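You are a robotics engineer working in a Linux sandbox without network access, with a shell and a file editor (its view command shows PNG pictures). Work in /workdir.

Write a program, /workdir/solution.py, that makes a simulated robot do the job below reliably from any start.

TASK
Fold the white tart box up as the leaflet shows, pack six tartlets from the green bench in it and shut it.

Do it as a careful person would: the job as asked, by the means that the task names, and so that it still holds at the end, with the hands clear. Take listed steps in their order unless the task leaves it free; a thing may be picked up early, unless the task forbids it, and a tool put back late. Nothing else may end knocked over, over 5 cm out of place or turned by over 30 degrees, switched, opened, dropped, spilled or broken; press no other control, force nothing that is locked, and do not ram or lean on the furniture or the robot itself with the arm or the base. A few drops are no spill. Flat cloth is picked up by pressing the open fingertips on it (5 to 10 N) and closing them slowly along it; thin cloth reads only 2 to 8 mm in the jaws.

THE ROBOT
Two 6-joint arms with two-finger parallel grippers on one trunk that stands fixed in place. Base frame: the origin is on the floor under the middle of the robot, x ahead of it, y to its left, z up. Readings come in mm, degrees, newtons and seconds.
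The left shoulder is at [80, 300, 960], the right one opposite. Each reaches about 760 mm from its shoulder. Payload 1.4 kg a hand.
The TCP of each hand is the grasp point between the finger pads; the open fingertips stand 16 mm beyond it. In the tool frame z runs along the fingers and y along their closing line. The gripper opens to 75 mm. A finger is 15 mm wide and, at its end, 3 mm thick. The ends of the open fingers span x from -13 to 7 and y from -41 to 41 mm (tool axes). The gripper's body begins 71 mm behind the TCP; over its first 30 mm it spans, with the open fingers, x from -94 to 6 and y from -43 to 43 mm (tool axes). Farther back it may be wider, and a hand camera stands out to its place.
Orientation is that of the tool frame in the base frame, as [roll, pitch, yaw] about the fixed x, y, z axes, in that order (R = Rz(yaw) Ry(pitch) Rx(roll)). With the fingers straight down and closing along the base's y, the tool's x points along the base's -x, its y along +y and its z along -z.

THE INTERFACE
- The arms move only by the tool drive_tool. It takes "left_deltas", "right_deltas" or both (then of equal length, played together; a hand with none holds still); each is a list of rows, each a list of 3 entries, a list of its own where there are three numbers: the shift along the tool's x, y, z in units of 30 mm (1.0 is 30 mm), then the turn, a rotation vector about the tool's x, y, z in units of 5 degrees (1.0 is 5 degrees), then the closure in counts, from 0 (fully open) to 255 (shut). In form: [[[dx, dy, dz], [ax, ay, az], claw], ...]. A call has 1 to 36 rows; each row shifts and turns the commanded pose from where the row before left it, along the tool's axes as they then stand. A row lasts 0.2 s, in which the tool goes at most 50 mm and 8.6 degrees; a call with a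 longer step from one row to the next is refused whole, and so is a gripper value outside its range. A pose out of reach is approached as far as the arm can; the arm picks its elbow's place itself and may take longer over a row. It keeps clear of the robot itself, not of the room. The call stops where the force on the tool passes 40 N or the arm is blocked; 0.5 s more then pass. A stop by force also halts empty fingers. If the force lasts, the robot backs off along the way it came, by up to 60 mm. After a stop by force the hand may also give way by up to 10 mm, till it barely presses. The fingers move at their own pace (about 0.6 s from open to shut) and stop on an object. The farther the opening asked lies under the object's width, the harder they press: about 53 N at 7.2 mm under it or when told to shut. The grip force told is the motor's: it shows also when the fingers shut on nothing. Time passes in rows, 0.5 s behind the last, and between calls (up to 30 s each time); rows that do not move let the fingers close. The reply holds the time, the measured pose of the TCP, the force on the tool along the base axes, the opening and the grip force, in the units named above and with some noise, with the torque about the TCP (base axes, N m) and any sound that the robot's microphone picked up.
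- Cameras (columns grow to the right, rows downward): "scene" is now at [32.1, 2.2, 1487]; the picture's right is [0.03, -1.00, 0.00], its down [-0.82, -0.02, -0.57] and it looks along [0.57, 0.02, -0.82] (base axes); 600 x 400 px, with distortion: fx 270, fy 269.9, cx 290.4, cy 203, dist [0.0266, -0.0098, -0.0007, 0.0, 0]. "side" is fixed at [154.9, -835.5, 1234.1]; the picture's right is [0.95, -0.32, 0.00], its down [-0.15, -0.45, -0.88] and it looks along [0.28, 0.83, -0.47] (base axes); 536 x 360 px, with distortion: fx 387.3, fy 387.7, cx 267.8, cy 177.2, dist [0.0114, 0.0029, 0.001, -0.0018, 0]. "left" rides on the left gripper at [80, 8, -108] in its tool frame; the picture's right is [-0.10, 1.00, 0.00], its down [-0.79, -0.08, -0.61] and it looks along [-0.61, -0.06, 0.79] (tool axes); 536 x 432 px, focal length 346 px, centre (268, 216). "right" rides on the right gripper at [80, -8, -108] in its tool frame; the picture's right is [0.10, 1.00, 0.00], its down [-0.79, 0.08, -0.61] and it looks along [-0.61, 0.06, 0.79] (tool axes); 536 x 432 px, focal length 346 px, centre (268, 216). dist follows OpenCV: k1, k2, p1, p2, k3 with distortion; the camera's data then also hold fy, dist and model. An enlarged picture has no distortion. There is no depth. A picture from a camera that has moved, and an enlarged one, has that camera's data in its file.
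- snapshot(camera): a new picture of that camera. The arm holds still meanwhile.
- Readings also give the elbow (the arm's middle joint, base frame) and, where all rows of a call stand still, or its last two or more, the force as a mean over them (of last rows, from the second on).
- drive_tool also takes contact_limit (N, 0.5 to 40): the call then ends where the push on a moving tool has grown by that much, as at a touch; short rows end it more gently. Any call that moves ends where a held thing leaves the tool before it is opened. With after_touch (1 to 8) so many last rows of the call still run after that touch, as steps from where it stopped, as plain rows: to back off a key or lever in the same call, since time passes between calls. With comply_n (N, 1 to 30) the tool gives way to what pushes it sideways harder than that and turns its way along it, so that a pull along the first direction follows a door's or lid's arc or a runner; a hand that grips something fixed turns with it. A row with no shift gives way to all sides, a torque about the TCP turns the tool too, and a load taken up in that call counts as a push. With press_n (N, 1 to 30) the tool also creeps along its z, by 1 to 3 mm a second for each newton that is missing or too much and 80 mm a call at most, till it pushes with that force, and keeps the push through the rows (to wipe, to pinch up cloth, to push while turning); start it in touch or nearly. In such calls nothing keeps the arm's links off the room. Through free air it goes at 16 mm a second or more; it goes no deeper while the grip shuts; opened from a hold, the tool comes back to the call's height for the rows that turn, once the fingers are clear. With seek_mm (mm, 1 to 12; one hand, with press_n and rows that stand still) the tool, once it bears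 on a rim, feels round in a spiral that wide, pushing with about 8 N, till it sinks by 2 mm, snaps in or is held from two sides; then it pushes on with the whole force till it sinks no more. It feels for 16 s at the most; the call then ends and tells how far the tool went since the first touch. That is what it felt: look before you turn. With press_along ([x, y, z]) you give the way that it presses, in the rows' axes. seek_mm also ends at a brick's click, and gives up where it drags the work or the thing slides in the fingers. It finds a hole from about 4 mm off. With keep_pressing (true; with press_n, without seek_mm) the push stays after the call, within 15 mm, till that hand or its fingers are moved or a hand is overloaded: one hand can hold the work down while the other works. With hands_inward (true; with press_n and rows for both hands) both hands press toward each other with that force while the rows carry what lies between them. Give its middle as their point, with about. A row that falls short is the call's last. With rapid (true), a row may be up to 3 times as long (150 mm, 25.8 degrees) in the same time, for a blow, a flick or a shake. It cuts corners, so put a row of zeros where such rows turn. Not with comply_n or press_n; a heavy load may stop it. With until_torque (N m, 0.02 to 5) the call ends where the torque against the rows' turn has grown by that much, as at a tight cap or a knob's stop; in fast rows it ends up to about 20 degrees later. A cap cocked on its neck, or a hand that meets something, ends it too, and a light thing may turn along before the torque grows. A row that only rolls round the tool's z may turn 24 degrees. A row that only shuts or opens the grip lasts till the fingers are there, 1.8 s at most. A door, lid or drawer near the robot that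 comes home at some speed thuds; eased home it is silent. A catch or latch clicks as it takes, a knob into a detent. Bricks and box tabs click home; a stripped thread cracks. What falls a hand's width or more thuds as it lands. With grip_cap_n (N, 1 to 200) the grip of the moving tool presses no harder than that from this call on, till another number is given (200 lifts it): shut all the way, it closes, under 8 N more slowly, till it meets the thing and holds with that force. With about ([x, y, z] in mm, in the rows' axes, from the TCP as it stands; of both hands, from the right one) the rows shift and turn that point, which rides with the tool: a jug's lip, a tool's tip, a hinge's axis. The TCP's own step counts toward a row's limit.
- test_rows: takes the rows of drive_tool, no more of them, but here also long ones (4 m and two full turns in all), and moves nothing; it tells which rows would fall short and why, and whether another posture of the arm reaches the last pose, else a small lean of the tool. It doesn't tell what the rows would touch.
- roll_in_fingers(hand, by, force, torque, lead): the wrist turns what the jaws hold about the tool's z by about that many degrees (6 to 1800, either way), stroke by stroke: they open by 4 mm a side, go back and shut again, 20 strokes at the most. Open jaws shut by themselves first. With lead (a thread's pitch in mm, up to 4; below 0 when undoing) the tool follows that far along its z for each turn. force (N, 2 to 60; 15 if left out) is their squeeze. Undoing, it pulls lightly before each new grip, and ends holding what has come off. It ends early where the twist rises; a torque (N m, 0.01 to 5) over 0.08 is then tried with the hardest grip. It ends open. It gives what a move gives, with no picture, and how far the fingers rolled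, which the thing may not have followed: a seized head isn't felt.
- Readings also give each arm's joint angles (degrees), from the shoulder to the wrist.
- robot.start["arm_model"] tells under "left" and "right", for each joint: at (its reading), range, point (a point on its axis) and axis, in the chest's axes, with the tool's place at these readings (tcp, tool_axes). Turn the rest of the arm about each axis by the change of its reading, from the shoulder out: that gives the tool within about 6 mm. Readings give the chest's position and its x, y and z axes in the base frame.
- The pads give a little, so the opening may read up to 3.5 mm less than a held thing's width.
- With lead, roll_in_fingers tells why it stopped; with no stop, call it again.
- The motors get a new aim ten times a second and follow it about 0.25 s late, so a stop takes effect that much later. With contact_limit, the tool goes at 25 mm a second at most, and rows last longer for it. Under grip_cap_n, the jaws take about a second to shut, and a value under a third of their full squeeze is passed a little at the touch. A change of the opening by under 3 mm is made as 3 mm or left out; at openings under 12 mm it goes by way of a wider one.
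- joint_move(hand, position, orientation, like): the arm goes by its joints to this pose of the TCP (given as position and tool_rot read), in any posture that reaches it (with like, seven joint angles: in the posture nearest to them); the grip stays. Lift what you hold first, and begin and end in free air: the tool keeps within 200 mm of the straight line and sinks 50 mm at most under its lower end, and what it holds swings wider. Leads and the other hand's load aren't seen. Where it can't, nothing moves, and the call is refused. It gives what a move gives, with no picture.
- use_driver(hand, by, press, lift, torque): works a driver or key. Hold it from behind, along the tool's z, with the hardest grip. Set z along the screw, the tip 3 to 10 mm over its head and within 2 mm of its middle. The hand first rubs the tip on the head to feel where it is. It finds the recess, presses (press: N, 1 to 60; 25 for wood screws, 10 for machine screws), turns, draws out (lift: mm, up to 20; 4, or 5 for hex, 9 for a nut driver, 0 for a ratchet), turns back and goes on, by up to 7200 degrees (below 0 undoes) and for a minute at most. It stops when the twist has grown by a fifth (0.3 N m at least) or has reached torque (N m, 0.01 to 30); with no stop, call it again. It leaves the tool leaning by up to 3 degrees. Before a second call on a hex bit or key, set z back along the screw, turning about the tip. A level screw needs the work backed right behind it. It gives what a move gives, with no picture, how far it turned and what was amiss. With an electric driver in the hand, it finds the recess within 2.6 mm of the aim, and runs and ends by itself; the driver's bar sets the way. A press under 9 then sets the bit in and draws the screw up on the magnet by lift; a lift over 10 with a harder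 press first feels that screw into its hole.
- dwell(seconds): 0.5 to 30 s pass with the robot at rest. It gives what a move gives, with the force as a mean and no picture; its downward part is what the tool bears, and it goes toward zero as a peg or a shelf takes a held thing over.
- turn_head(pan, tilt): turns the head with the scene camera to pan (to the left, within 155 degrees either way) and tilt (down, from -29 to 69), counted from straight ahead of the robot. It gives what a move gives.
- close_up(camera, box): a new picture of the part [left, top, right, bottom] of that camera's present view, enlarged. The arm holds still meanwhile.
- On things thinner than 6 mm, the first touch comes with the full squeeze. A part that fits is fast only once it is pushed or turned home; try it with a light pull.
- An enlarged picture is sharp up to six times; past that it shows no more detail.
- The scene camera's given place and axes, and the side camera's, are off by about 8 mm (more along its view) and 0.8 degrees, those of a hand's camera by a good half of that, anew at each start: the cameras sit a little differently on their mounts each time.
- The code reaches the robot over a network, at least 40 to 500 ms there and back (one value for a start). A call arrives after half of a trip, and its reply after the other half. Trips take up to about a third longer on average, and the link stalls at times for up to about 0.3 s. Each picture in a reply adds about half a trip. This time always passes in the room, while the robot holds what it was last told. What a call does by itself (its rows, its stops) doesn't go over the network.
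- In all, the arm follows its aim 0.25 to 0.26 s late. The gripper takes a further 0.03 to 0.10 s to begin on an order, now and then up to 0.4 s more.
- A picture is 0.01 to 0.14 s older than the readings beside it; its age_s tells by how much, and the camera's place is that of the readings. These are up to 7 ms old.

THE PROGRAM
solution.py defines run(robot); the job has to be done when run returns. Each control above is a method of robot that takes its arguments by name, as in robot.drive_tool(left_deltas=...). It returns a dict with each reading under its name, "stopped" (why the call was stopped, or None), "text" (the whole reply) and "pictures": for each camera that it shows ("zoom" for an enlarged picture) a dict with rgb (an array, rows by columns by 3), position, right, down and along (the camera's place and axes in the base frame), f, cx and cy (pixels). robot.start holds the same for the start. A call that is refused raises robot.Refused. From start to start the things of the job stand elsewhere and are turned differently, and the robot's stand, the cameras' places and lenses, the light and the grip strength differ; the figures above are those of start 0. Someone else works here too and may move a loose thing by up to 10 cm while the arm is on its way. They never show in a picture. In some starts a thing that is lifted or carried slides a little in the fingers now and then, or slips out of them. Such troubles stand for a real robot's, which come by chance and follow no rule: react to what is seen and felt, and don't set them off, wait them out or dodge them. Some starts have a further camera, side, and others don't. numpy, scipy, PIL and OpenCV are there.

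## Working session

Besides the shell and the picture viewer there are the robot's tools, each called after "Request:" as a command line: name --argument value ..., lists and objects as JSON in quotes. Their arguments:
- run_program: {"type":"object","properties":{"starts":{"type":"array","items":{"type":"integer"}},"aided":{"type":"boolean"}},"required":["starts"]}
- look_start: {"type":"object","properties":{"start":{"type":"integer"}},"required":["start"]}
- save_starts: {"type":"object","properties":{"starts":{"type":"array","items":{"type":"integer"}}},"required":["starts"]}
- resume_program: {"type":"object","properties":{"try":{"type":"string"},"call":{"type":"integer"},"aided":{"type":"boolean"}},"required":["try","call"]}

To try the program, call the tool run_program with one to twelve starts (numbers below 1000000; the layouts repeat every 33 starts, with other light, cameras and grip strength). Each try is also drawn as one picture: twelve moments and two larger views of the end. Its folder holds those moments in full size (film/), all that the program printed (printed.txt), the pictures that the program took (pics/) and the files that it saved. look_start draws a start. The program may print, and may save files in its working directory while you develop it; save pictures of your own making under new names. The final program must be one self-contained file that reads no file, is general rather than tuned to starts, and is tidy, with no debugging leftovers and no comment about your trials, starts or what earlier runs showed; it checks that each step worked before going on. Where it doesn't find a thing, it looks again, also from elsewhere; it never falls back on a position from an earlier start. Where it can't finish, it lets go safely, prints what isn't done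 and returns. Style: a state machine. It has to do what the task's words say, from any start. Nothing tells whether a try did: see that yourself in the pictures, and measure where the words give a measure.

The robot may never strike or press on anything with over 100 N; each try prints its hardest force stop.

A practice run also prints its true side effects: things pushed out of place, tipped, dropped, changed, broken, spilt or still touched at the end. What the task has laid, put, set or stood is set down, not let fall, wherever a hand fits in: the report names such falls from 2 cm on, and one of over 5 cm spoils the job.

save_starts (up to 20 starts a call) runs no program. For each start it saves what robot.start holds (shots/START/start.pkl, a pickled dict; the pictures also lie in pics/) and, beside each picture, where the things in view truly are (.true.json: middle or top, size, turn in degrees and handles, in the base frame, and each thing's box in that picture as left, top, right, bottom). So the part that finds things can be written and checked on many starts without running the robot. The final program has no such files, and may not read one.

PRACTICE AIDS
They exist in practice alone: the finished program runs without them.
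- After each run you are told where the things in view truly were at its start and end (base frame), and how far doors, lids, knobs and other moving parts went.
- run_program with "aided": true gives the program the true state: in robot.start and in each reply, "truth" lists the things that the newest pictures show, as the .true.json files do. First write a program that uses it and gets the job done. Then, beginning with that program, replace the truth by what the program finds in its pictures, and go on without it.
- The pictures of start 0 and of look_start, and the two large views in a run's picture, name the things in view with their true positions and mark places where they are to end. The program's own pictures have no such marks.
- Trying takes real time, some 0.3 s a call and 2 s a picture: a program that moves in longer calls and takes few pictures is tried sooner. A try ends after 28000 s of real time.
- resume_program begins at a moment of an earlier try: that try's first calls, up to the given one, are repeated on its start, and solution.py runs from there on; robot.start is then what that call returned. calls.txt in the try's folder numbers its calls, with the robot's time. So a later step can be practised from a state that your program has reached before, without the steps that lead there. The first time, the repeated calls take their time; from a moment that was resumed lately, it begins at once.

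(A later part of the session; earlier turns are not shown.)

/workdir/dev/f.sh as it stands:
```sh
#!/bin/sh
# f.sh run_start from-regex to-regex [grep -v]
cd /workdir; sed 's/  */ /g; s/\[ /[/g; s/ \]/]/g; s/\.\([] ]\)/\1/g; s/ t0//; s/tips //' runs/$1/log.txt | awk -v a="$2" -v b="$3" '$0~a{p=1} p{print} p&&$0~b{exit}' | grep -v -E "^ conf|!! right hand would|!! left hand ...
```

```bash
cd /workdir; W=190 dev/f.sh 096_start2 "folding the near front ear" "NOTHING" | head -70; for s in 3 4 5 8 9 10 11 12 13; do echo "== $s"; W=150 dev/f.sh 096_start$s "folding the near front ear" "folding the inner wall" | grep -E "prise|look|held|tilted" | sed 's/box\[.*t0//' | cut -c1-130; done
```

```text
@254 folding the near front ear t=519/513
prise inner wall 0.5 (0, 15, 1) 45
 > held r [6 -181 -6] [6 -139 -4] err [6 -4 -2] F [2 -0 25] w 41.5 g 11 box[419 -203] y181 iw=0
 > tilted r [7 -139 -0] err [7 8 -13] F [-2 -1 12] w 0.0 g 24 box[419 -201] y181 iw=0
 look270 0.42 [408 -208] 180 e [0 1 -0] iw=1(0)
prise inner wall 0.6 (0, 15, 1) 45
 > held r [7 -182 -5] [6 -135 -3] err [6 -3 -1] F [3 2 25] w 46.7 g 9 box[418 -197] y181 iw=0
 > tilted r [7 -165 30] [7 -134 -0] err [6 -1 -0] F [-2 -1 20] w 43.2 g 11 box[418 -197] y181 iw=41
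 look287 0.42 [408 -204] 180 e [0 0 -0] iw=13(16)
prise inner wall 12.8 (0, 15, 1) 45
 > held r [6 -180 -5] [6 -136 -3] err [6 -3 -2] F [1 -1 23] w 44.1 g 13 box[418 -194] y181 iw=16
 > tilted r [6 -163 30] [6 -134 0] err [6 -0 0] F [-0 0 20] w 41.5 g 12 box[418 -194] y181 iw=60
 look304 0.42 [408 -200] 180 e [-0 0 -0] iw=27(28)
prise inner wall 26.8 (0, 15, 1) 50
 > held r [7 -173 -3] [6 -135 -1] err [6 -1 0] F [3 0 19] w 38.3 g 12 box[418 -190] y181 iw=32
 > tilted r [7 -134 3] err [8 10 -11] F [-1 2 14] w 2.3 g 15 box[415 -187] y180 iw=123
 ~moved [-2 13] drive_tool ['with_room:1932', 'start_inner_wall:1508', 'prise:1381']
 look321 0.40 [402 -178] 178 e [0 0 -0] iw=66(65)
@322 folding the inner wall t=644/616
roll 27
 > hold r [-123 3 8] [-49 3 -1] err [5 2 -3] F [5 2 19] w 75.1 g 0 box[411 -173] y179 
 look330 0.39 [402 -179] 178 e [0 -0 -0] 
 > up l [40 -106 46] [41 -87 74] err [-5 -2 4] F [5 -8 4] w 33.6 g 1 box[411 -173] y179 fw=7 wt=7 iw=115
 > roll l [46 -86 30] [46 -54 62] err [-0 1 -1] F [-0 -2 -6] w 45.5 g 0 box[411 -173] y179 fw=-0 wt=-0 iw=65
 > roll l [45 -91 30] [44 -51 51] err [-2 -4 0] F [5 -8 2] w 45.5 g 0 box[411 -173] y179 fw=-0 wt=-0 iw=65
 > roll l [46 -90 31] [46 -46 41] err [0 -2 -0] F [7 -9 1] w 45.5 g 0 box[411 -173] y179 fw=-0 wt=-0 iw=65
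 > roll l [46 -92 30] [46 -49 30] err [0 -2 -1] F [6 -11 1] w 42.6 g 0 box[411 -173] y179 fw=-0 wt=-0 iw=65
 > pinch l [52 -77 11] err [6 -5 -20] F [-4 6 -1] w 2.3 g 50 box[409 -170] y178 fw=0 wt=-0 iw=65
@353 squeezed t=692/663
 > press r [-79 -71 42] err [5 5 -13] F [-3 -1 20] w 0.0 g 37 box[412 -173] y178 t3 fw=0 wt=-0 iw=65
 > pressed r [-74 -70 37] err [9 5 -17] F [-2 -2 26] w 0.0 g 37 box[412 -173] y178 fw=0 wt=-0 iw=65
 > eased l [55 -83 21] [55 -70 21] err [7 -3 -10] F [-2 7 -3] w 12.8 g 0 box[412 -173] y178 fw=0 wt=-0 iw=65
 > pressed r [-74 -71 37] err [9 5 -17] F [-2 -2 27] w 0.0 g 37 box[412 -174] y178 fw=0 wt=-0 iw=65
 > eased l [53 -82 20] [53 -70 20] err [5 -2 -3] F [2 -2 2] w 11.9 g 0 box[412 -174] y178 fw=0 wt=-0 iw=65
 !! stopped in row 6 (right hand): the force on the tool passed its limit at 186 N (the readings are from after the stop); the commanded pose is now the m
SETBACK stopped in row 6 (right hand): the force on the tool passed its limit at 186 N (the readings are from after th ['with_room:1932', 'roll_front:1576', 'lock_front:1612'] box[413 -174] 
 look386 0.28 [403 -180] 176 e [-0 -1 0] fw=1(1) wt=-0(-0) iw=64(65) ns=81(70) fbe=-15(-8)
 look387 0.28 [403 -180] 176 e [-0 -1 0] fw=2(1) wt=-1(-0) iw=65(65) ns=81(70) fbe=-15(-8)
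roll 30
 > hold r [-123 5 6] [-48 4 -2] err [4 4 -4] F [5 2 17] w 74.8 g 0 box[413 -174] y177 
 look396 0.24 [403 -180] 176 e [-0 -1 0] ns=81(70) fbe=-15(-8)
 look397 0.24 [403 -180] 176 e [-0 -1 0] ns=81(70) fbe=-15(-8)
 > up l [43 -105 45] [43 -85 73] err [-5 -1 4] F [5 -7 4] w 33.9 g 0 box[413 -174] y177 fw=6 wt=7 iw=116
 > roll l [47 -88 30] [46 -55 62] err [-0 0 -2] F [0 -1 -6] w 46.1 g 0 box[412 -175] y177 fw=-0 wt=0 iw=66
 > roll l [46 -90 29] [45 -49 51] err [-1 -3 -0] F [5 -7 2] w 46.1 g 0 box[412 -175] y177 fw=-0 wt=0 iw=66
 > roll l [45 -93 30] [45 -47 40] err [-2 -3 -2] F [5 -9 1] w 46.1 g 0 box[412 -175] y177 fw=-0 wt=0 iw=66
 > roll l [45 -93 31] [44 -50 31] err [-2 -4 -1] F [7 -10 1] w 42.9 g 0 box[412 -175] y177 fw=-0 wt=0 iw=66
 > pinch l [53 -79 13] err [6 -6 -18] F [-5 9 -4] w 2.3 g 50 box[410 -173] y176 fw=0 wt=0 iw=66
@420 squeezed t=797/784
 > press r [-63 -77 42] err [5 2 -12] F [1 -2 20] w 0.0 g 34 box[412 -176] y176 t3 fw=0 wt=0 iw=66
 > pressed r [-59 -76 37] err [9 3 -18] F [0 -2 27] w 0.0 g 34 box[412 -176] y176 fw=0 wt=0 iw=66
 > eased l [56 -85 23] [56 -72 23] err [7 -4 -8] F [-3 4 -3] w 12.8 g 0 box[412 -176] y176 fw=0 wt=0 iw=66
 > pressed r [-59 -76 36] err [9 3 -18] F [-0 -2 26] w 0.0 g 34 box[412 -177] y176 fw=0 wt=0 iw=66
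 > eased l [52 -82 19] [52 -69 19] err [3 -0 -2] F [1 -2 3] w 13.0 g 0 box[412 -177] y176 fw=0 wt=0 iw=66
 > pressed r [-62 -72 37] err [6 5 -18] F [-6 -3 28] w 0.0 g 34 box[413 -177] y176 fw=0 wt=0 iw=66
 > eased l [52 -83 17] [52 -70 17] err [3 -1 -4] F [2 -1 3] w 12.8 g 0 box[413 -177] y176 fw=0 wt=0 iw=66
 > pressed r [-62 -72 37] err [6 5 -18] F [-5 -2 27] w 0.0 g 34 box[413 -177] y176 fw=0 wt=0 iw=66
 > eased l [52 -82 17] [52 -71 17] err [3 -1 -4] F [1 -1 4] w 11.9 g 0 box[413 -177] y176 fw=0 wt=0 iw=66
 > pressed r [-28 -59 -1] err [36 22 -56] F [-3 -2 14] w 0.0 g 34 box[414 -178] y176 fw=0 wt=0 iw=66
 > eased l [53 -84 16] [53 -72 15] err [3 -2 -5] F [0 0 2] w 12.8 g 0 box[414 -178] y176 fw=0 wt=0 iw=66
 > pressed r [-28 -59 -1] err [36 22 -56] F [-3 -1 14] w 0.0 g 34 box[414 -178] y176 fw=0 wt=0 iw=66
 > eased l [53 -84 15] [53 -72 15] err [2 -2 -6] F [5 -7 1] w 12.2 g 0 box[414 -178] y176 fw=0 wt=0 iw=66
 > pressed r [-39 -50 -2] err [25 28 -56] F [-5 -4 16] w 0.0 g 34 box[415 -178] y176 fw=0 wt=0 iw=66
 > eased l [53 -84 14] [53 -72 14] err [2 -2 -7] F [1 -0 3] w 12.8 g 0 box[415 -178] y176 fw=0 wt=0 iw=66
 > pressed r [-39 -50 -2] err [25 28 -56] F [-5 -4 16] w 0.0 g 34 box[415 -178] y176 fw=0 wt=0 iw=66
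 > eased l [54 -84 14] [53 -71 14] err [2 -2 -7] F [3 -4 2] w 12.2 g 0 box[415 -178] y176 fw=0 wt=0 iw=66
 look482 0.24 [407 -184] 175 e [1 -1 -0] fw=75(0) wt=87(0) iw=109(66) ns=90(68) ffe=91(74) fbe=-13(-8)
 look483 0.26 [407 -184] 175 e [1 -0 -0] fw=-4(0) wt=89(0) iw=88(66) ns=90(68) ffe=91(74) fbe=-13(-8)
roll 21
 > hold r [-125 9 7] [-51 7 -1] err [3 6 -3] F [4 3 17] w 74.8 g 0 box[416 -177] y176 
== 3
prise inner wall 0.6 (0, 15, 1) 45
 > held r [2 -184 -0] [2 -134 2] err [3 -3 5] F [2 1 26] w 49.9 g 10 box[380 -210] y180 iw=0
 > tilted r [2 -165 36] [2 -131 3] err [4 0 3] F [-0 -0 21] w 47.4 g 10 box[380 -210] y180 iw=41
 look322 0.42 [378 -211] 180 e [2 -1 -0] iw=13(15)
prise inner wall 12.7 (0, 15, 1) 50
 > held r [2 -182 -0] [2 -128 2] err [4 1 3] F [3 2 27] w 54.1 g 9 box[380 -208] y180 iw=15
 > tilted r [1 -162 36] [1 -135 4] err [3 -0 0] F [-0 -1 18] w 41.2 g 10 box[380 -210] y180 iw=64
 look339 0.42 [378 -211] 180 e [2 -1 -0] iw=27(29)
prise inner wall 27.3 (0, 15, 1) 50
 > held r [-1 -176 1] [-1 -132 3] err [1 0 4] F [2 1 19] w 44.4 g 9 box[379 -207] y180 iw=30
 > tilted r [-1 -156 32] [-1 -134 5] err [2 2 2] F [1 1 15] w 35.2 g 9 box[379 -208] y180 iw=82
 look356 0.42 [378 -209] 180 e [2 -1 -0] iw=38(40)
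== 4
 look305 0.40 [418 -212] 181 e [1 0 0] 
prise inner wall 0.2 (25, 15, 1) 45
 > held r [28 -180 -0] [28 -132 2] err [3 -2 4] F [3 1 28] w 48.2 g 10 box[412 -208] y180 iw=0
 > tilted r [27 -163 34] [27 -133 4] err [2 -0 3] F [2 3 21] w 43.0 g 16 box[412 -208] y180 iw=44
 look322 0.40 [418 -208] 181 e [2 0 0] iw=14(17)
prise inner wall 13.6 (25, 15, 1) 45
 > held r [25 -178 -0] [25 -134 2] err [1 -3 3] F [5 2 25] w 44.0 g 15 box[412 -203] y180 iw=17
 > tilted r [26 -161 33] [25 -132 4] err [1 0 3] F [1 2 22] w 41.8 g 11 box[412 -203] y180 iw=62
 look339 0.41 [417 -203] 181 e [2 0 0] iw=27(28)
prise inner wall 26.8 (25, 15, 1) 45
 > held r [26 -173 1] [26 -134 3] err [2 -1 4] F [4 2 18] w 39.6 g 13 box[411 -199] y180 iw=28
 > tilted r [28 -157 31] [27 -132 5] err [3 2 4] F [1 4 18] w 36.6 g 12 box[411 -199] y180 iw=76
 look356 0.40 [417 -198] 181 e [1 -0 0] iw=36(37)
== 5
prise inner wall 0.4 (0, 15, 1) 40
SETBACK the box is not where it was ['prise:1366', 'approach:1193', 'confirm:1154'] box[370 -216] y180 
 look323 0.39 [368 -216] 180 e [-0 -1 1] 
prise inner wall 0.4 (0, 15, 1) 40
SETBACK the box is not where it was ['prise:1366', 'approach:1193', 'confirm:1154'] box[370 -216] y180 
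 look330 0.40 [368 -216] 180 e [-0 -1 1] 
 look343 0.39 [361 -203] 173 e [0 -0 1] 
prise inner wall 0.3 (0, 15, 1) 40
 > held r [6 -178 -3] [6 -133 -1] err [4 -2 1] F [1 1 24] w 45.1 g 12 box[364 -198] y173 iw=0
 > tilted r [7 -164 28] [7 -130 0] err [5 1 1] F [1 1 22] w 43.7 g 12 box[364 -198] y173 iw=37
 look360 0.38 [362 -199] 173 e [0 -1 1] iw=11(13)
prise inner wall 10.7 (0, 15, 1) 40
 > held r [7 -175 -4] [6 -130 -2] err [4 1 -1] F [1 -1 25] w 45.5 g 10 box[365 -194] y173 iw=13
 > tilted r [7 -162 27] [7 -129 -0] err [5 2 -1] F [1 0 22] w 42.9 g 11 box[365 -194] y173 iw=52
 look377 0.39 [363 -195] 173 e [-0 -1 1] iw=19(21)
prise inner wall 18.9 (0, 15, 1) 40
 > held r [5 -175 -2] [4 -133 0] err [2 -1 1] F [-0 -3 18] w 42.5 g 14 box[365 -190] y173 iw=22
 > tilted r [5 -161 28] [4 -130 2] err [3 2 1] F [1 2 19] w 40.7 g 11 box[365 -190] y173 iw=60
 look394 0.39 [363 -191] 173 e [-0 -2 -0] iw=25(26)
prise inner wall 24.6 (0, 15, 1) 40
 > held r [2 -173 -2] [2 -133 0] err [1 -1 1] F [2 1 18] w 40.0 g 14 box[366 -187] y174 iw=27
 > tilted r [3 -160 26] [2 -131 2] err [2 2 2] F [1 2 18] w 37.7 g 11 box[366 -187] y174 iw=67
 look411 0.39 [363 -188] 173 e [0 -1 -0] iw=30(31)
== 8
prise inner wall 0.4 (0, 15, 1) 50
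 > held r [0 -180 -3] [0 -138 -1] err [0 -4 1] F [4 1 24] w 42.0 g 10 box[385 -207] y182 iw=0
 > tilted r [1 -160 35] [1 -133 3] err [1 1 4] F [-0 0 21] w 41.8 g 10 box[385 -207] y182 iw=48
 look236 0.41 [379 -212] 182 e [0 1 0] iw=17(20)
prise inner wall 17.1 (0, 15, 1) 50
 > held r [5 -178 -2] [5 -135 0] err [4 -1 2] F [4 1 19] w 42.7 g 13 box[384 -204] y182 iw=20
 > tilted r [7 -159 35] [7 -134 4] err [7 1 4] F [1 3 18] w 39.4 g 10 box[384 -204] y182 iw=72
 look253 0.41 [379 -208] 182 e [0 0 0] iw=34(36)
== 9
prise inner wall 0.2 (0, 15, 1) 50
 > held r [-0 -179 -0] [-0 -133 2] err [-1 -3 4] F [2 0 24] w 45.6 g 12 box[381 -209] y181 iw=0
 > tilted r [0 -159 36] [0 -132 4] err [0 -1 4] F [-1 0 18] w 42.4 g 10 box[381 -209] y181 iw=46
 look307 0.41 [386 -213] 181 e [1 -2 0] iw=15(19)
prise inner wall 15.3 (0, 15, 1) 50
 > held r [0 -177 0] [-0 -133 2] err [-1 -1 3] F [3 1 16] w 43.6 g 9 box[380 -209] y181 iw=19
 > tilted r [1 -157 36] [1 -132 7] err [-0 1 5] F [-0 2 16] w 38.4 g 10 box[380 -209] y181 iw=69
 look324 0.41 [386 -210] 182 e [-0 -1 1] iw=32(33)
== 10
prise inner wall 0.2 (0, 15, 1) 50
 > held r [4 -180 -4] [3 -138 -2] err [4 -4 0] F [3 0 25] w 42.2 g 10 box[376 -211] y180 iw=0
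 > tilted r [4 -162 33] [4 -134 1] err [4 -0 2] F [-1 2 21] w 42.0 g 9 box[376 -211] y180 iw=48
 look233 0.40 [367 -209] 180 e [-0 -0 -0] iw=16(19)
prise inner wall 15.7 (0, 15, 1) 50
 > held r [4 -177 -3] [3 -134 -1] err [3 -1 0] F [3 -0 18] w 43.3 g 10 box[376 -207] y180 iw=19
 > tilted r [4 -158 33] [4 -132 1] err [4 2 1] F [1 2 19] w 40.5 g 10 box[376 -207] y180 iw=68
 look250 0.40 [367 -205] 180 e [0 -0 -0] iw=29(31)
== 11
prise inner wall 0.3 (0, 15, 1) 45
 > held r [5 -178 -3] [4 -134 -1] err [4 -2 1] F [3 0 27] w 44.6 g 13 box[383 -214] y179 iw=0
 > tilted r [1 -163 31] [1 -132 1] err [3 -0 2] F [-0 -1 20] w 43.2 g 12 box[383 -214] y180 iw=41
 look364 0.42 [378 -213] 180 e [1 -1 -1] iw=12(16)
prise inner wall 12.3 (0, 15, 1) 50
 > held r [7 -176 -3] [6 -132 -1] err [5 -0 0] F [2 -1 26] w 44.8 g 10 box[384 -210] y179 iw=16
 > tilted r [6 -158 33] [6 -132 2] err [5 0 1] F [0 2 20] w 40.6 g 11 box[384 -210] y179 iw=67
 look381 0.42 [378 -210] 180 e [1 -1 0] iw=31(33)
== 12
 look273 0.37 [360 -246] 174 e [-0 -0 -1] 
prise inner wall 0.3 (0, 15, 1) 45
 > held r [2 -181 -4] [3 -134 -2] err [3 -3 0] F [1 0 25] w 47.1 g 11 box[371 -242] y174 iw=0
 > tilted r [2 -165 32] [2 -134 2] err [3 -1 1] F [0 -1 18] w 42.9 g 13 box[371 -242] y174 iw=41
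 look290 0.38 [360 -245] 174 e [-0 0 -0] iw=12(16)
prise inner wall 12.2 (0, 15, 1) 50
 > held r [3 -179 -4] [3 -133 -2] err [4 -0 -1] F [1 0 26] w 46.0 g 11 box[371 -242] y174 iw=16
 > tilted r [2 -160 33] [3 -133 1] err [3 1 -0] F [-0 0 19] w 41.4 g 9 box[371 -242] y174 iw=65
 look307 0.37 [360 -242] 174 e [0 -1 -0] iw=29(31)
== 13
prise inner wall 0.4 (0, 15, 1) 50
 > held r [4 -178 -4] [3 -133 -2] err [3 -1 0] F [1 -1 23] w 45.9 g 9 box[381 -207] y179 iw=0
 > tilted r [4 -160 33] [4 -132 0] err [4 1 0] F [1 1 20] w 43.2 g 11 box[381 -207] y179 iw=47
 look249 0.42 [377 -208] 180 e [2 -2 1] iw=17(19)
prise inner wall 16.7 (0, 15, 1) 50
 > held r [-2 -177 -3] [-3 -134 -1] err [-2 -1 1] F [3 -1 18] w 42.9 g 13 box[381 -203] y179 iw=20
 > tilted r [-1 -157 33] [-2 -132 3] err [-1 2 2] F [2 2 16] w 38.1 g 9 box[381 -203] y179 iw=70
 look266 0.42 [377 -205] 179 e [2 -1 1] iw=33(35)
```

```bash
cd /workdir; grep -h -E "> press(ed)? r|> pinch l.*fw=" runs/096_start{3,4,5,8,9,10,11,12,13}/log.txt | sed 's/  */ /g; s/\[ /[/g' | grep -E "fw=" | sed 's/box\[.*t[0-9]*//' | cut -c1-120 | head -50; for s in 2 3 4 12; do echo "== $s"; grep -B7 -A1 -m1 SETBACK runs/096_start$s/log.txt | sed 's/  */ /g; s/\[ /[/g' | cut -c1-230; done; grep -B2 -A2 -m2 SETBACK runs/096_start5/log.txt | cut -c1-200
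```

```text
 > pinch l tips [38. -81. 34.] [38. -73. 34.] err [-6. -3. 3.] F [-2. 3. -3.] w 8.5 g 50 =51 iw=125
 > press r tips [-70. -74. 51.] err [2. 1. -3.] F [-2. -2. 23.] w 0.0 g 40 =56 iw=122
 > pressed r tips [-69. -72. 46.] err [4. 3. -8.] F [-2. -3. 29.] w 0.0 g 40 =74 iw=106
 > pinch l tips [37. -79. 36.] [37. -70. 36.] err [-8. 1. 5.] F [-4. 4. -2.] w 9.0 g 54 =48 iw=125
 > press r tips [-85. -72. 53.] err [2. 2. -2.] F [0. -0. 23.] w 0.0 g 39 =56 iw=123
 > pressed r tips [-83. -72. 51.] err [3. 3. -3.] F [2. 0. 24.] w 0.0 g 39 =59 iw=119
 > pressed r tips [-81. -71. 45.] err [5. 4. -9.] F [-1. -1. 29.] w 0.0 g 38 =69 iw=111
 > pressed r tips [-80. -68. 44.] err [6. 5. -10.] F [0. -0. 27.] w 0.0 g 39 =80 iw=100
 > pinch l tips [40. -76. 33.] [40. -67. 33.] err [-6. 1. 1.] F [-5. 7. -2.] w 8.5 g 50 =52 iw=124
 > press r tips [-81. -70. 50.] err [6. 4. -4.] F [-2. -0. 22.] w 0.0 g 41 =56 iw=122
 > pressed r tips [-77. -68. 43.] err [9. 6. -11.] F [0. 0. 28.] w 0.0 g 42 =67 iw=112
 > pinch l tips [39. -79. 37.] [38. -70. 37.] err [-8. 0. 6.] F [-1. 2. -0.] w 9.4 g 45 =46 iw=126
 > press r tips [-86. -74. 50.] err [0. 3. -4.] F [-2. -2. 21.] w 0.0 g 42 =55 iw=123
 > pressed r tips [-86. -73. 50.] err [-0. 3. -5.] F [1. -2. 23.] w 0.0 g 41 =56 iw=122
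 > pressed r tips [-84. -72. 44.] err [2. 4. -10.] F [2. -0. 29.] w 0.0 g 42 =69 iw=107
 > pinch l tips [37. -78. 37.] [37. -68. 37.] err [-9. 1. 5.] F [-3. 8. -2.] w 9.6 g 48 =46 iw=126
 > press r tips [-81. -72. 51.] err [4. 2. -4.] F [-3. -1. 23.] w 0.0 g 40 =55 iw=123
 > pressed r tips [-78. -73. 44.] err [7. 2. -10.] F [-0. 1. 28.] w 0.0 g 40 =69 iw=110
 > pinch l tips [37. -78. 33.] [37. -69. 34.] err [-8. 2. 2.] F [-6. 11. 1.] w 9.2 g 39 =50 iw=125
 > press r tips [-85. -75. 49.] err [2. 1. -6.] F [2. -1. 20.] w 0.0 g 41 =56 iw=122
 > pressed r tips [-82. -74. 44.] err [5. 2. -10.] F [-1. -1. 29.] w 0.0 g 41 =58 iw=121
 > pressed r tips [-82. -73. 44.] err [5. 3. -11.] F [-1. -2. 28.] w 0.0 g 41 =69 iw=111
 > pressed r tips [-82. -70. 43.] err [5. 4. -11.] F [1. 0. 27.] w 0.0 g 41 =73 iw=107
 > pinch l tips [37. -77. 33.] [37. -68. 33.] err [-8. 1. 1.] F [-2. 6. -3.] w 9.1 g 44 =49 iw=125
 > press r tips [-86. -73. 50.] err [2. 2. -4.] F [-2. -1. 21.] w 0.0 g 39 =57 iw=122
 > pressed r tips [-83. -72. 46.] err [5. 3. -9.] F [0. 1. 27.] w 0.0 g 39 =58 iw=121
 > pressed r tips [-83. -72. 46.] err [5. 3. -9.] F [-0. 1. 27.] w 0.0 g 38 =70 iw=111
 > pinch l tips [37. -79. 34.] [37. -71. 34.] err [-7. -0. 3.] F [-8. 11. -1.] w 8.4 g 55 =53 iw=125
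 > press r tips [-87. -73. 49.] err [1. 2. -5.] F [1. -1. 22.] w 0.0 g 39 =56 iw=122
 > pressed r tips [-83. -71. 43.] err [4. 3. -12.] F [1. -1. 27.] w 0.0 g 39 =71 iw=109
 > pinch l tips [35. -79. 34.] [35. -71. 34.] err [-10. -1. 2.] F [-5. 9. -1.] w 8.4 g 45 =53 fw=91
 > press r tips [-73. -74. 50.] err [-0. 2. -5.] F [1. -1. 21.] w 0.0 g 38 =57 fw=91
 > pressed r tips [-69. -72. 43.] err [4. 3. -11.] F [3. -0. 27.] w 0.0 g 37 =58 fw=91
 > pressed r tips [-69. -72. 43.] err [3. 4. -12.] F [1. -2. 28.] w 0.0 g 37 =69 fw=90
== 2
 look184 0.42 [404. -217.] 180 e [0. 1. -0.] fs=25(27)
fold far side 83.1 150 [33. 0. 0. 1.]
 conf187 0.39 [404. -217.] 180 e [0. 1. -0.] 
 > pinch r tips [-114. -2. 40.] err [-4. 0. 6.] F [-15. -1. -0.] w 2.3 g 20 box[412. -214.] y181 t1 fs=81
 ~moved [11. 6.] drive_tool ['with_room:1932', 'raise_side:1428']
 > top r tips [-72. -1. 24.] err [-6. -1. 4.] F [-2. -0. 7.] w 2.3 g 50 box[424. -208.] y180 t1 fbe=-31 fs=149 ffe=-31
 !! right hand out of reach, approached as far as the arm can: row 1 (row 1: the arm can't take that pose from this posture; short by 0.0 mm and 4.0 degrees)
SETBACK a row fell short ['with_room:1932', 'raise_side:1432', 'let_go:1205'] box[418. -207.] y181 t0 fbe=-15 fs=85 ffe=-15
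 look202 0.42 [408. -212.] 180 e [0. 0. -0.] fs=85(85) ffe=-14(-15) fbe=-15(-15)
== 3
 > tilted r tips [-102. -2. -0.] [-127. -2. 36.] err [4. -2. -2.] F [3. -1. 21.] w 44.1 g 12 box[367. -217.] y179 t0 fs=57
 look224 0.40 [364. -217.] 179 e [2. 0. 0.] fs=24(25)
fold far side 81.9 150 [34. 0. 0. 1.]
 conf227 0.36 [364. -217.] 179 e [2. 1. 0.] 
 ~moved [-21. 0.] drive_tool ['with_room:1932', 'raise_side:1424']
 > pinch r tips [-131. -1. 33.] [-124. -1. 34.] err [4. -0. -2.] F [-13. -1. -0.] w 6.9 g 14 box[344. -218.] y179 t0 fs=56
 !! stopped in row 11 (right hand): the held thing left the tool; the commanded pose is now the measured one
SETBACK stopped in row 11 (right hand): the held thing left the tool; the commanded pose is now the measured one ['with_room:1932', 'raise_side:1428'] box[341. -216.] y179 t0 ffe=0 fs=36 fbe=0
 look239 0.32 [340. -216.] 178 e [2. -0. -1.] fs=39(36) ffe=-1(0) fbe=-3(0)
== 4
 > held r tips [-147. 4. 0.] [-104. 3. 3.] err [-0. 3. 4.] F [0. 1. 19.] w 42.8 g 9 box[420. -214.] y180 t0 fs=24
 > tilted r tips [-122. 3. 37.] [-98. 3. 4.] err [4. 2. 3.] F [5. 2. 17.] w 40.0 g 9 box[422. -213.] y180 t0 fs=84
 look198 0.40 [428. -211.] 180 e [1. 0. -0.] fs=32(41)
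fold far side 90.2 150 [28. 0. 0. 1.]
 conf201 0.35 [428. -210.] 180 e [1. 0. -0.] fs=32(41)
 > pinch r tips [-105. -2. 29.] err [1. 1. -0.] F [-15. -1. -0.] w 2.0 g 54 box[421. -218.] y181 t0 fs=89
 > top r tips [-79. -2. 23.] err [-1. -1. 6.] F [-1. 2. 7.] w 2.2 g 54 box[413. -218.] y180 t2 ffe=-28 fs=148 fbe=-28
SETBACK there is no clear way for the hand ['park:948', 'reach:939', 'travel:802'] box[413. -220.] y180 t0 ffe=-13 fs=83 fbe=-13
 look215 0.40 [419. -217.] 181 e [1. 1. 0.] fs=84(83) ffe=-13(-13) fbe=-13(-13)
== 12
 look191 0.38 [354. -209.] 180 e [-0. 1. -0.] fs=27(28)
fold far side 79.1 150 [32. 0. 0. 1.]
 conf194 0.35 [354. -209.] 180 e [0. 1. -0.] 
 > pinch r tips [-117. 0. 37.] err [-4. 0. 4.] F [-12. -0. 0.] w 2.7 g 19 box[362. -208.] y179 t0 fs=77
 ~moved [22. -2.] drive_tool ['with_room:1932', 'raise_side:1428']
 > top r tips [-73. 1. 24.] err [-6. -1. 5.] F [-2. 1. 6.] w 2.3 g 55 box[385. -211.] y178 t1 ffe=-29 fs=148 fbe=-30
 !! right hand out of reach, approached as far as the arm can: row 1 (row 1: the arm can't take that pose from this posture; short by 0.0 mm and 4.0 degrees)
SETBACK a row fell short ['with_room:1932', 'raise_side:1432', 'let_go:1205'] box[378. -210.] y180 t0 ffe=-14 fs=84 fbe=-14
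 look209 0.38 [368. -209.] 180 e [0. 0. -0.] fs=85(84) ffe=-14(-14) fbe=-15(-14)
prise inner wall 0.4 (0, 15, 1) 40
 conf319 0.17 [ 340. -216.] 180 e [-27.  -1.   0.] ns=79(85)
SETBACK the box is not where it was ['prise:1366', 'approach:1193', 'confirm:1154'] box[ 370. -216.] y180 t0 
 look323 0.39 [ 368. -216.] 180 e [-0. -1.  1.] 
prise inner wall 0.4 (0, 15, 1) 40
 conf326 0.16 [ 340. -212.] 180 e [-27.   3.   0.] ns=79(85)
SETBACK the box is not where it was ['prise:1366', 'approach:1193', 'confirm:1154'] box[ 370. -216.] y180 t0 
 look330 0.40 [ 368. -216.] 180 e [-0. -1.  1.] 
bring [ 365. -200.] 172.0
```

```bash
cd /workdir; cat src/e_sight.py
```

```text
# ------------------------------------------------------------------ finding things

FILLING_HEIGHT = 15.
TARTLET = np.array([(r * cos(a), r * sin(a), z) for r, z in ((19.2, 0), (23.7, 16)) for a in range(0, 360, 6)])
HEAD_VIEWS = [(-5, 58), (6, 54), (-16, 61)]
FLAT = np.r_[60, 60, 60, 8, 8, 8, np.full(len(NAMES) - 1, .01)]
# How far, in mm and degrees, the robot may be from its drawings: the scene camera, and an arm's joints, foot and camera.
SCENE_SPREAD = np.array([6, 6, 9, .6, .6, .6])
ARM_SPREAD = np.array([1, 1, 1, 2.5, 2.5, 2.5, 5, 5, 5, .5, .5, .5, 4, 4, 4, .5, .5, .5])
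TRUNK_SAG = np.array([0, 0, 0, 0, -.8, 0])
FINGER_OUTLINE = np.array([(-26.5, 0, -10), (-6, 0, TIP), (5.7, 0, TIP), (5.7, 2.7, TIP), (6.7, 6.5, -10)])


def small_move(step):
    return nudged(np.eye(4), step)


def mounting(hand, step):
    return nudged(shift(*arm_base(hand)), step + TRUNK_SAG) @ shift(*-arm_base(hand))


def in_hand_view(uv):
    """Which pixels of a hand's camera the shut fingers leave free."""
    u, v = uv[..., 0], uv[..., 1]
    return (u > 0) & (u < 536) & (v > 0) & (v < 335) & (np.abs(u - 268) > np.minimum((v - 148) * .74, 130))


def fingertips_in(view, width):
    """The middle of the open fingertips in the camera's frame, or None. The view's camera is given in the tool's frame."""
    marks = []
    for side in 1, -1:
        outline = (FINGER_OUTLINE + [0, width / 2, 0]) * [1, side, 1]
        for a, b, count in zip(outline, outline[1:], (7, 4, 2, 9)):
            marks += [(a + (i + .5) / count * (b - a), side * unit(b - a)) for i in range(count)]
    points, along = map(np.array, zip(*marks))
    way = (view.project(points + along) - view.project(points))[:, ::-1] * [-1, 1]
    way /= np.linalg.norm(way, axis=1)[:, None]
    across, steps = np.arange(-15, 15, .6), np.arange(-2.5, 2.6, .25)
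    moves = np.stack(np.meshgrid(across, across, np.arange(-12, 13, 2.)), -1).reshape(-1, 3) @ view.camera[:3, :3].T
    fall = np.maximum(-(sample(view.slope, view.project(points + moves[:, None])) * way).sum(2), 0)
    move = moves[(fall / (fall + .04)).mean(1).argmax()]
    for _ in range(3):
        uv = view.project(points + move)
        contrast = view.contrast(dict(uv=uv, way=way, darkening=np.ones(len(uv))), steps)
        peak = np.maximum(contrast - .8 * contrast.max(1)[:, None], 0)
        miss = peak @ steps / (peak.sum(1) + 1e-6)
        trust = np.clip(contrast.max(1) - .3, 0, .3) / (1 + miss ** 2)
        slopes = ((view.project(points + move + np.eye(3)[:, None]) - uv) * way).sum(2).T
        move = move + np.linalg.lstsq(slopes * trust[:, None], miss * trust, rcond=None)[0]
    return apply(invert(view.camera), move + [0, 0, TIP]) if contrast.max(1).mean() > .47 else None


def green_level(greenness, seen):
    """The greenness that parts the bench from all else."""
    return np.percentile(greenness[seen], 93) - .11


def blank_in(view):
    """The flat blank, roughly, from its outline against the bench."""
    greenness, _, light, seen = view.plan(PLAN_X, PLAN_Y, BENCH)
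    green = greenness > green_level(greenness, seen)
    white = ~green & (light > np.median(light[green & seen]) - .1)
    image = np.pad(np.where(white, 1, -1) * seen, 60).astype(np.float32)
    found = []
    for yaw in range(0, 360, 3):
        inside = np.zeros((181, 181), np.uint8)
        for outline in OUTLINES.values():
            cv2.fillPoly(inside, [np.round((outline @ turn(UP, yaw).T)[:, 1::-1] / CELL + 90).astype(np.int32)], 1)
        band = cv2.dilate(inside, np.ones((9, 9))) - inside
        template = (inside / inside.sum() - band / band.sum()).astype(np.float32)
        _, score, _, (j, i) = cv2.minMaxLoc(cv2.matchTemplate(image, template, cv2.TM_CCORR))
        found.append((score, PLAN_X[0] + (i + 30) * CELL, PLAN_Y[0] + (j + 30) * CELL, yaw))
    return Box(lying(*max(found)[1:]))


def tartlet_fit(view, foot, sink=.01):
    """Draws a tartlet onto the outline of its crust. Gives the middle of its foot, whose height may be off by sink."""
    crust, start = view.colour[..., 0] - view.colour[..., 2], foot
    ways, spread = np.array([heading(a)[:2] for a in range(0, 360, 10)]), np.array([20, 20, sink])
    for reach in np.array([8, 5, 3, 2]) * view.f / np.linalg.norm(foot - view.camera[:3, 3]):
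        points = foot + TARTLET[(view.project(foot + TARTLET) @ ways.T).argmax(0)]
        uv, steps = view.project(points), np.arange(-reach - 2, reach + 2.1, .5)
        spots = uv[:, None] + ways[:, None] * steps[:, None]
        profile = sample(crust, spots)
        fall = np.maximum(profile[:, :-6] - profile[:, 6:], 0) * (profile[:, 6:] < np.percentile(profile, 25) + .35)
        fall *= sample(view.open, spots)[:, 3:-3] * (fall > .6 * fall.max(1)[:, None])
        miss = fall @ steps[3:-3] / (fall.sum(1) + 1e-6)
        slopes = ((view.project(points + np.eye(3)[:, None]) - uv) * ways).sum(2).T
        step = np.zeros(3)
        for softness in reach, reach / 2, reach / 3:
            weights = np.clip(fall.max(1) - .1, 0, .3) / (1 + ((miss - slopes @ step) / softness) ** 2)
            step = np.linalg.solve(slopes.T * weights @ slopes + np.diag(spread ** -2.), slopes.T * weights @ miss + (start - foot) / spread ** 2)
        foot = foot + step
    return foot


def tartlets_in(view, xs, ys, ground=BENCH):
    """The middles (x, y) of the tartlets over a grid, found by their red fruit."""
    cell = xs[1] - xs[0]
    _, redness, _, seen = view.plan(xs, ys, ground + FILLING_HEIGHT)
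    red = (seen & (redness > np.percentile(redness[seen], 20) + .57)).astype(np.float32)
    i, j = np.indices((2 * round(34 / cell) + 1,) * 2) - round(34 / cell)
    inner, outer = np.hypot(i, j) * cell < 19, (np.hypot(i, j) * cell > 28) & (np.hypot(i, j) * cell < 34)
    score = cv2.filter2D(red, -1, inner / inner.sum() - outer / outer.sum(), borderType=cv2.BORDER_CONSTANT)
    spots = []
    while score.max() > .25:
        i, j = np.unravel_index(score.argmax(), score.shape)
        spots.append(tartlet_fit(view, np.array([xs[i], ys[j], ground]))[:2])
        cv2.circle(score, (int(j), int(i)), round(34 / cell), 0, -1)
    return spots


def tartlet_balls(spots, ground=BENCH):
    ring = [(0, 0, 9, 11)] + [(14.5 * cos(a), 14.5 * sin(a), 9, 11) for a in range(0, 360, 45)]
    return np.array([np.add([*spot, ground, 0], ball) for spot in spots for ball in ring]).reshape(-1, 4)


class Sight(Rig):
    """Keeps track of the box (self.box), the tartlets and the bench."""

    def __init__(self, robot):
        super().__init__(robot)
        self.eyes = {hand: invert(read_pose(robot.start, hand)) @ camera_pose(robot.start['pictures'][hand]) for hand in SIGN}
        self.tips_seen = {hand: fingertips_in(View(robot.start['pictures'][hand], self.eyes[hand]), robot.start[hand + '_grip_width'])
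                          for hand in SIGN}
        self.eye_errors = dict.fromkeys(('scene', *SIGN), np.eye(4))
        self.box = self.before = self.head = None
        self.unsure, self.tartlets, self.awkward, self.head_turns = (), [], [], 0

    def things(self):
        card = np.vstack([box.points() for box in (self.box, self.before) if box] + [[0, 0, BENCH]])
        return np.vstack([np.c_[card, np.full(len(card), 2.)], tartlet_balls(self.tartlets)])

    def reach(self, arm, T, width):
        self.travel(arm, T, width, self.things())
        if arm.adrift:
            with suppress(self.robot.Refused):
                self.jump(arm, T)

    def park(self, arm):
        """Takes a hand out of the scene camera's way."""
        T = pose([245, 485 * SIGN[arm.hand], 955], frame(-UP, [-1, -.5 * SIGN[arm.hand], 0]))
        if apart(arm.aim, T)[0] > 30:
            self.reach(arm, T, arm.width)

    def enlarge(self, points, margin):
        """A close-up by the scene camera of these points and what is round them."""
        uv = self.head.project(np.vstack([points + [x, y, 0] for x in (-margin, margin) for y in (-margin, margin)]))
        box = np.r_[np.maximum(uv.min(0), 0), np.minimum(uv.max(0), self.head.size)]
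        picture = self.robot.close_up(camera='scene', box=box.tolist())['pictures']['zoom']
        view = View(picture, camera_pose(picture) @ self.eye_errors['scene'])
        for arm in self.left, self.right:
            view.hide(arm.balls(arm.pose, arm.opening))
        return view

    def overview(self):
        return self.enlarge(np.array([[x, y, BENCH] for x in (240, 780) for y in (-650, 400)]), 20)

    def flat_fit(self, view, box, reach, turns):
        """The flat blank as a camera sees it, how doubtful that is, and how well it agrees."""
        _, box = max((view.shifted(box.moved(box.place @ spin(UP, yaw)), reach) for yaw in turns), key=lambda found: found[0])
        box, doubt = view.fit(box, box, FLAT, (12, 8, 6, 4, 3, 2, 2))
        agreed, shown = view.agreement(box)
        return box, doubt[:6, :6], agreed / (shown + 10)

    def aim_head(self):
        """Turns the head to the next of its views of the bench."""
        pan, tilt = HEAD_VIEWS[self.head_turns % len(HEAD_VIEWS)]
        self.head_turns += 1
        self.take(self.robot.turn_head(pan=pan, tilt=tilt))
        picture = self.robot.snapshot(camera='scene')['pictures']['scene']
        self.head = Lens(picture, camera_pose(picture))

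    def find_blank(self):
        rough = blank_in(self.overview())
        view = self.enlarge(rough.points(), 35)
        box, doubt, agreement = self.flat_fit(view, rough, 24, (-3, 0, 3))
        log('blank', rough.place[:2, 3], bearing(rough.place[:, 0]), offset(rough.place, box.place), agreement * 100)
        if agreement < .3:
            raise Setback('the flat box is not to be seen')
        self.box = Box(levelled(box.place))
        self.sightings = [('scene', view.camera @ invert(self.eye_errors['scene']), view.camera, box.place, doubt)]
        self.adjust()
        self.chart_bench()

    def adjust(self):
        """Finds the blank's place and the errors of the cameras and the arms that best explain all that they have seen."""
        start, spread = self.box.place, np.r_[100, 100, 30, SCENE_SPREAD, ARM_SPREAD, ARM_SPREAD]

        def unpack(x):
            return nudged(start, np.r_[x[:2], 0, 0, 0, x[2]]), small_move(x[3:9]), {'left': x[9:27], 'right': x[27:]}

        def misses(x):
            place, scene, arms = unpack(x)
            rows = []
            for (name, read, assumed, seen, _), scale in zip(self.sightings, scales):
                camera = read @ scene if name == 'scene' else (
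                    mounting(name, arms[name][6:12]) @ forward(name, read + arms[name][:6]) @ self.eyes[name] @ small_move(arms[name][12:]))
                miss = scale @ offset(seen, assumed @ invert(camera) @ place)
                rows.append(miss / (1 + miss @ miss / 40) ** .4)
            for hand, tips in self.tips_seen.items():
                if tips is not None:
                    rows.append((apply(invert(self.eyes[hand] @ small_move(arms[hand][12:])), [0, 0, TIP]) - tips) / (.6, .6, 1.3))
            return np.concatenate(rows + [x / spread])

        play = np.diag([.8, .8, .8, .15, .15, .15]) ** 2
        scales = [np.linalg.inv(np.linalg.cholesky(doubt + play / (25 if name == 'scene' else 1))) for name, *_, doubt in self.sightings]
        result = least_squares(misses, np.zeros(len(spread)), x_scale=spread, ftol=1e-4)
        place, self.eye_errors['scene'], arms = unpack(result.x)
        self.box = Box(place)
        for arm in self.left, self.right:
            errors = arms[arm.hand]
            arm.offsets, arm.mount, self.eye_errors[arm.hand] = errors[:6], mounting(arm.hand, errors[6:12]), small_move(errors[12:])
        self.result = result

    def chart_bench(self):
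        """Maps the green bench: its free top, its near edge, and the fence that the leaflet and the wall make behind it."""
        view = self.overview()
        greenness, _, _, seen = view.plan(PLAN_X, PLAN_Y, BENCH)
        green = cv2.medianBlur((seen & (greenness > green_level(greenness, seen))).astype(np.uint8), 3)
        top = green.copy()
        for outline in OUTLINES.values():
            cells = np.round((apply(self.box.place, outline)[:, 1::-1] - [PLAN_Y[0], PLAN_X[0]]) / CELL).astype(np.int32)
            cv2.polylines(cv2.fillPoly(top, [cells], 1), [cells], True, 1, 3)
        spots = tartlets_in(view, np.arange(180, 800, 2.), np.arange(-400, 500, 2.))
        for x, y in spots:
            cv2.circle(top, [round((y - PLAN_Y[0]) / CELL), round((x - PLAN_X[0]) / CELL)], round(42 / CELL), 1, -1)
        _, parts = cv2.connectedComponents(cv2.morphologyEx(top, cv2.MORPH_CLOSE, np.ones((3, 3))))
        top = parts == parts[tuple(np.round((self.box.place[:2, 3] - [PLAN_X[0], PLAN_Y[0]]) / CELL).astype(int))]
        columns = top.sum(0) * CELL > 150
        self.edge = np.median(PLAN_X[top.argmax(0)][columns]) + 8
        self.bench = top & (PLAN_X > self.edge)[:, None]
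        backs = np.where(columns & (PLAN_Y > -600), PLAN_X[len(PLAN_X) - 1 - top[::-1].argmax(0)], PLAN_X[-1])
        self.left.fence = self.right.fence = minimum_filter1d(median_filter(backs, 15), 9)
        self.find_tartlets()

    def on_bench(self, spot, margin):
        i, j = np.round((spot - [PLAN_X[0], PLAN_Y[0]]) / CELL).astype(int)
        cells = round(margin / CELL)
        return min(i, j) >= cells and self.bench[i - cells:i + cells + 1, j - cells:j + cells + 1].all()

    def find_tartlets(self):
        xs, ys = np.arange(self.edge - 20, 800, 1.5), np.arange(-350, PLAN_Y[self.bench.any(0)].max(), 1.5)
        view = self.enlarge(np.array([[x, y, BENCH] for x in xs[[0, -1]] for y in ys[[0, -1]]]), 10)
        self.tartlets = [spot for spot in tartlets_in(view, xs, ys, BENCH + 1) if self.on_bench(spot, 0)]

    def hand_view(self, arm):
        """A picture by a hand's camera, and the joints' readings that go with it."""
        picture = self.robot.snapshot(camera=arm.hand)['pictures'][arm.hand]
        q = inverse(arm.hand, camera_pose(picture) @ invert(self.eyes[arm.hand]))
        return View(picture, arm.place(q) @ self.eyes[arm.hand] @ self.eye_errors[arm.hand]), q

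    def viewpoints(self, arm, count):
        """Poses, as unlike each other as may be, from which a hand's camera sees much of the flat blank."""
        dice, eye, other = np.random.default_rng(self.head_turns), self.eyes[arm.hand], self.other(arm)
        lens, rim = Lens(self.robot.start['pictures'][arm.hand], eye), apply(self.box.place, RIM_POINT[RIM_JOINED < 0][::4])
        found = []
        for _ in range(6000):
            R = from_rotvec([*dice.normal(0, 30, 2), 0]) @ frame(-UP, heading(dice.uniform(0, 360)))
            target = apply(self.box.place, [dice.uniform(-60, 60), dice.uniform(-120, 220), 0])
            T = pose(target - R @ (eye[:3, 3] + dice.uniform(240, 420) * unit([-.45, 0, .89])), R)
            if T[2, 3] > BENCH + 70 and (R @ eye[:3, 2])[2] < -.6 and in_hand_view(lens.project(apply(invert(T), rim))).mean() > .5:
                if arm.room(T, 0, other) > 8 and arm.solve(T)[1] > -25 and arm.solve(T)[2] < 145:
                    found.append(arm.solve(T))
        chosen = found[:1]
        while len(chosen) < min(count, len(found)):
            chosen.append(found[cdist(found, chosen, w=[2, 2, 1, 1, 1, .4], metric='euclidean').min(1).argmax()])
        return [arm.place(q) for q in sorted(chosen, key=lambda q: q[5])]

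    def calibrate(self):
        """Lets each hand look at the blank from many sides, to learn where the hand truly is."""
        for arm in self.right, self.left:
            good = 0
            for T in self.viewpoints(arm, 11):
                try:
                    self.reach(arm, T, 0)
                except Setback:
                    continue
                self.take(self.robot.dwell(seconds=.6))
                view, q = self.hand_view(arm)
                view.open *= in_hand_view(np.stack(np.meshgrid(*map(np.arange, view.size)), -1))
                box, doubt, agreement = self.flat_fit(view, self.box, 20 if good > 2 else 56, (-2, 0, 2) if good > 2 else range(-6, 7, 2))
                if agreement > .3:
                    good += 1
                    self.sightings.append((arm.hand, q, view.camera, box.place, doubt))
                    if good < 5:
                        self.adjust()
            self.park(arm)
            if good < 6:
                raise Setback(f'the {arm.hand} camera did not see the box often enough')
        self.adjust()
        box, _, agreement = self.flat_fit(self.enlarge(self.box.points(), 35), self.box, 24, (0,))
        if agreement < .3 or apart(self.box.place, box.place)[0] > 4:
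            raise Setback('the box was moved while the hands looked at it')
        self.chart_bench()

    def expect(self, box, *unsure):
        """Notes what the box should be like after the coming move, and which of its angles are then to be measured."""
        self.before, self.box, self.unsure = self.before or self.box, box, tuple(dict.fromkeys(self.unsure + unsure))

    def match(self, view, guess, reach, turns, spans, lifted=False):
        """Fits the box to a view, starting this far round a guess; spans tells between which angles its creases are sought."""
        spread = np.r_[15, 15, (10, 5, 5) if lifted else (.7, .15, .15), 4, [12 if name in spans else 2 for name in NAMES[1:]]]
        _, box = max((view.shifted(guess.moved(guess.place @ spin(UP, yaw)), reach) for yaw in turns), key=lambda found: found[0])
        for ranges in (8, 6, 4), (5, 4, 3, 2, 2):
            for name, (least, most) in spans.items():
                angles = np.arange(max(least, -12), most, 2.5)
                trials = [box.bent({name: angle}) for angle in angles]
                if name == 'lid' and 'back wall' in spans:
                    slope = sum(max(trials, key=lambda trial: view.agreement(trial)[0]).angles[part] for part in LID[:2])
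                    trials += [box.bent({'lid': angle, 'back wall': slope - angle}) for angle in angles if abs(slope - angle - 48) < 50]
                box = max(trials, key=lambda trial: view.agreement(trial)[0] - abs(trial.angles[name] - guess.angles[name]) / 60)
            settled = guess.bent({name: box.angles[name] for name in spans})
            box, _ = view.fit(box, settled.moved(guess.place if lifted else levelled(box.place)), spread, ranges)
        return (*view.agreement(box), box if lifted else box.moved(levelled(box.place)))

    def look(self, lifted=False):
        """Finds the box and its angles anew: first as it should be, then otherwise folded, then farther off."""
        def search(guesses, reach, turns, spans):
            view = self.enlarge(np.vstack([box.points() for box in guesses]), max(reach, 28) + 10)
            agreed, shown, box = max((self.match(view, guess, reach, turns, spans, lifted) for guess in guesses), key=lambda found: found[0])
            self.report(view, box, agreed, shown, lifted)
            return agreed / (shown + 10), box

        def between(names, below, above):
            return {name: (min(box.angles[name] for box in states) - below, max(box.angles[name] for box in states) + above) for name in names}

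        states = [box for box in (self.box, self.before) if box]
        usual, wide = between(self.unsure, 15, 22), between(LID if self.clicks > 1 else FRONT, 45, 45)
        found = [search(states, 28, (-4, 0, 4), usual)]
        if found[0][0] < .28:
            agreement, box = search(states, 4, (0,), {**usual, **wide})
            found.append((agreement - .02, box))
        for reach, turns in (132, range(-40, 41, 4)), (280, range(-70, 71, 5)):
            if max(agreement for agreement, _ in found) < .24:
                place = search(states, reach, turns, usual)[1].place
                found.append(search([state.moved(place) for state in states], 28, (-4, 0, 4), {**usual, **wide}))
        agreement, box = max(found, key=lambda item: item[0])
        if agreement < .19:
            raise Setback('the box cannot be made out')
        self.box, self.before, self.unsure = box, None, ()

    def confirm(self):
        """Makes sure, with a hand about to touch it, that the box still is where it was seen."""
        view = self.enlarge(self.box.points(), 38)
        agreed, shown, box = self.match(view, self.box, 28, (0,), {})
        self.report(view, box, agreed, shown, 'confirm')
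        distance, angle = apart(self.box.place, box.place)
        if shown > 40 and (agreed < .15 * shown or distance > 7 or angle > 4):
            raise Setback('the box is not where it was')
```

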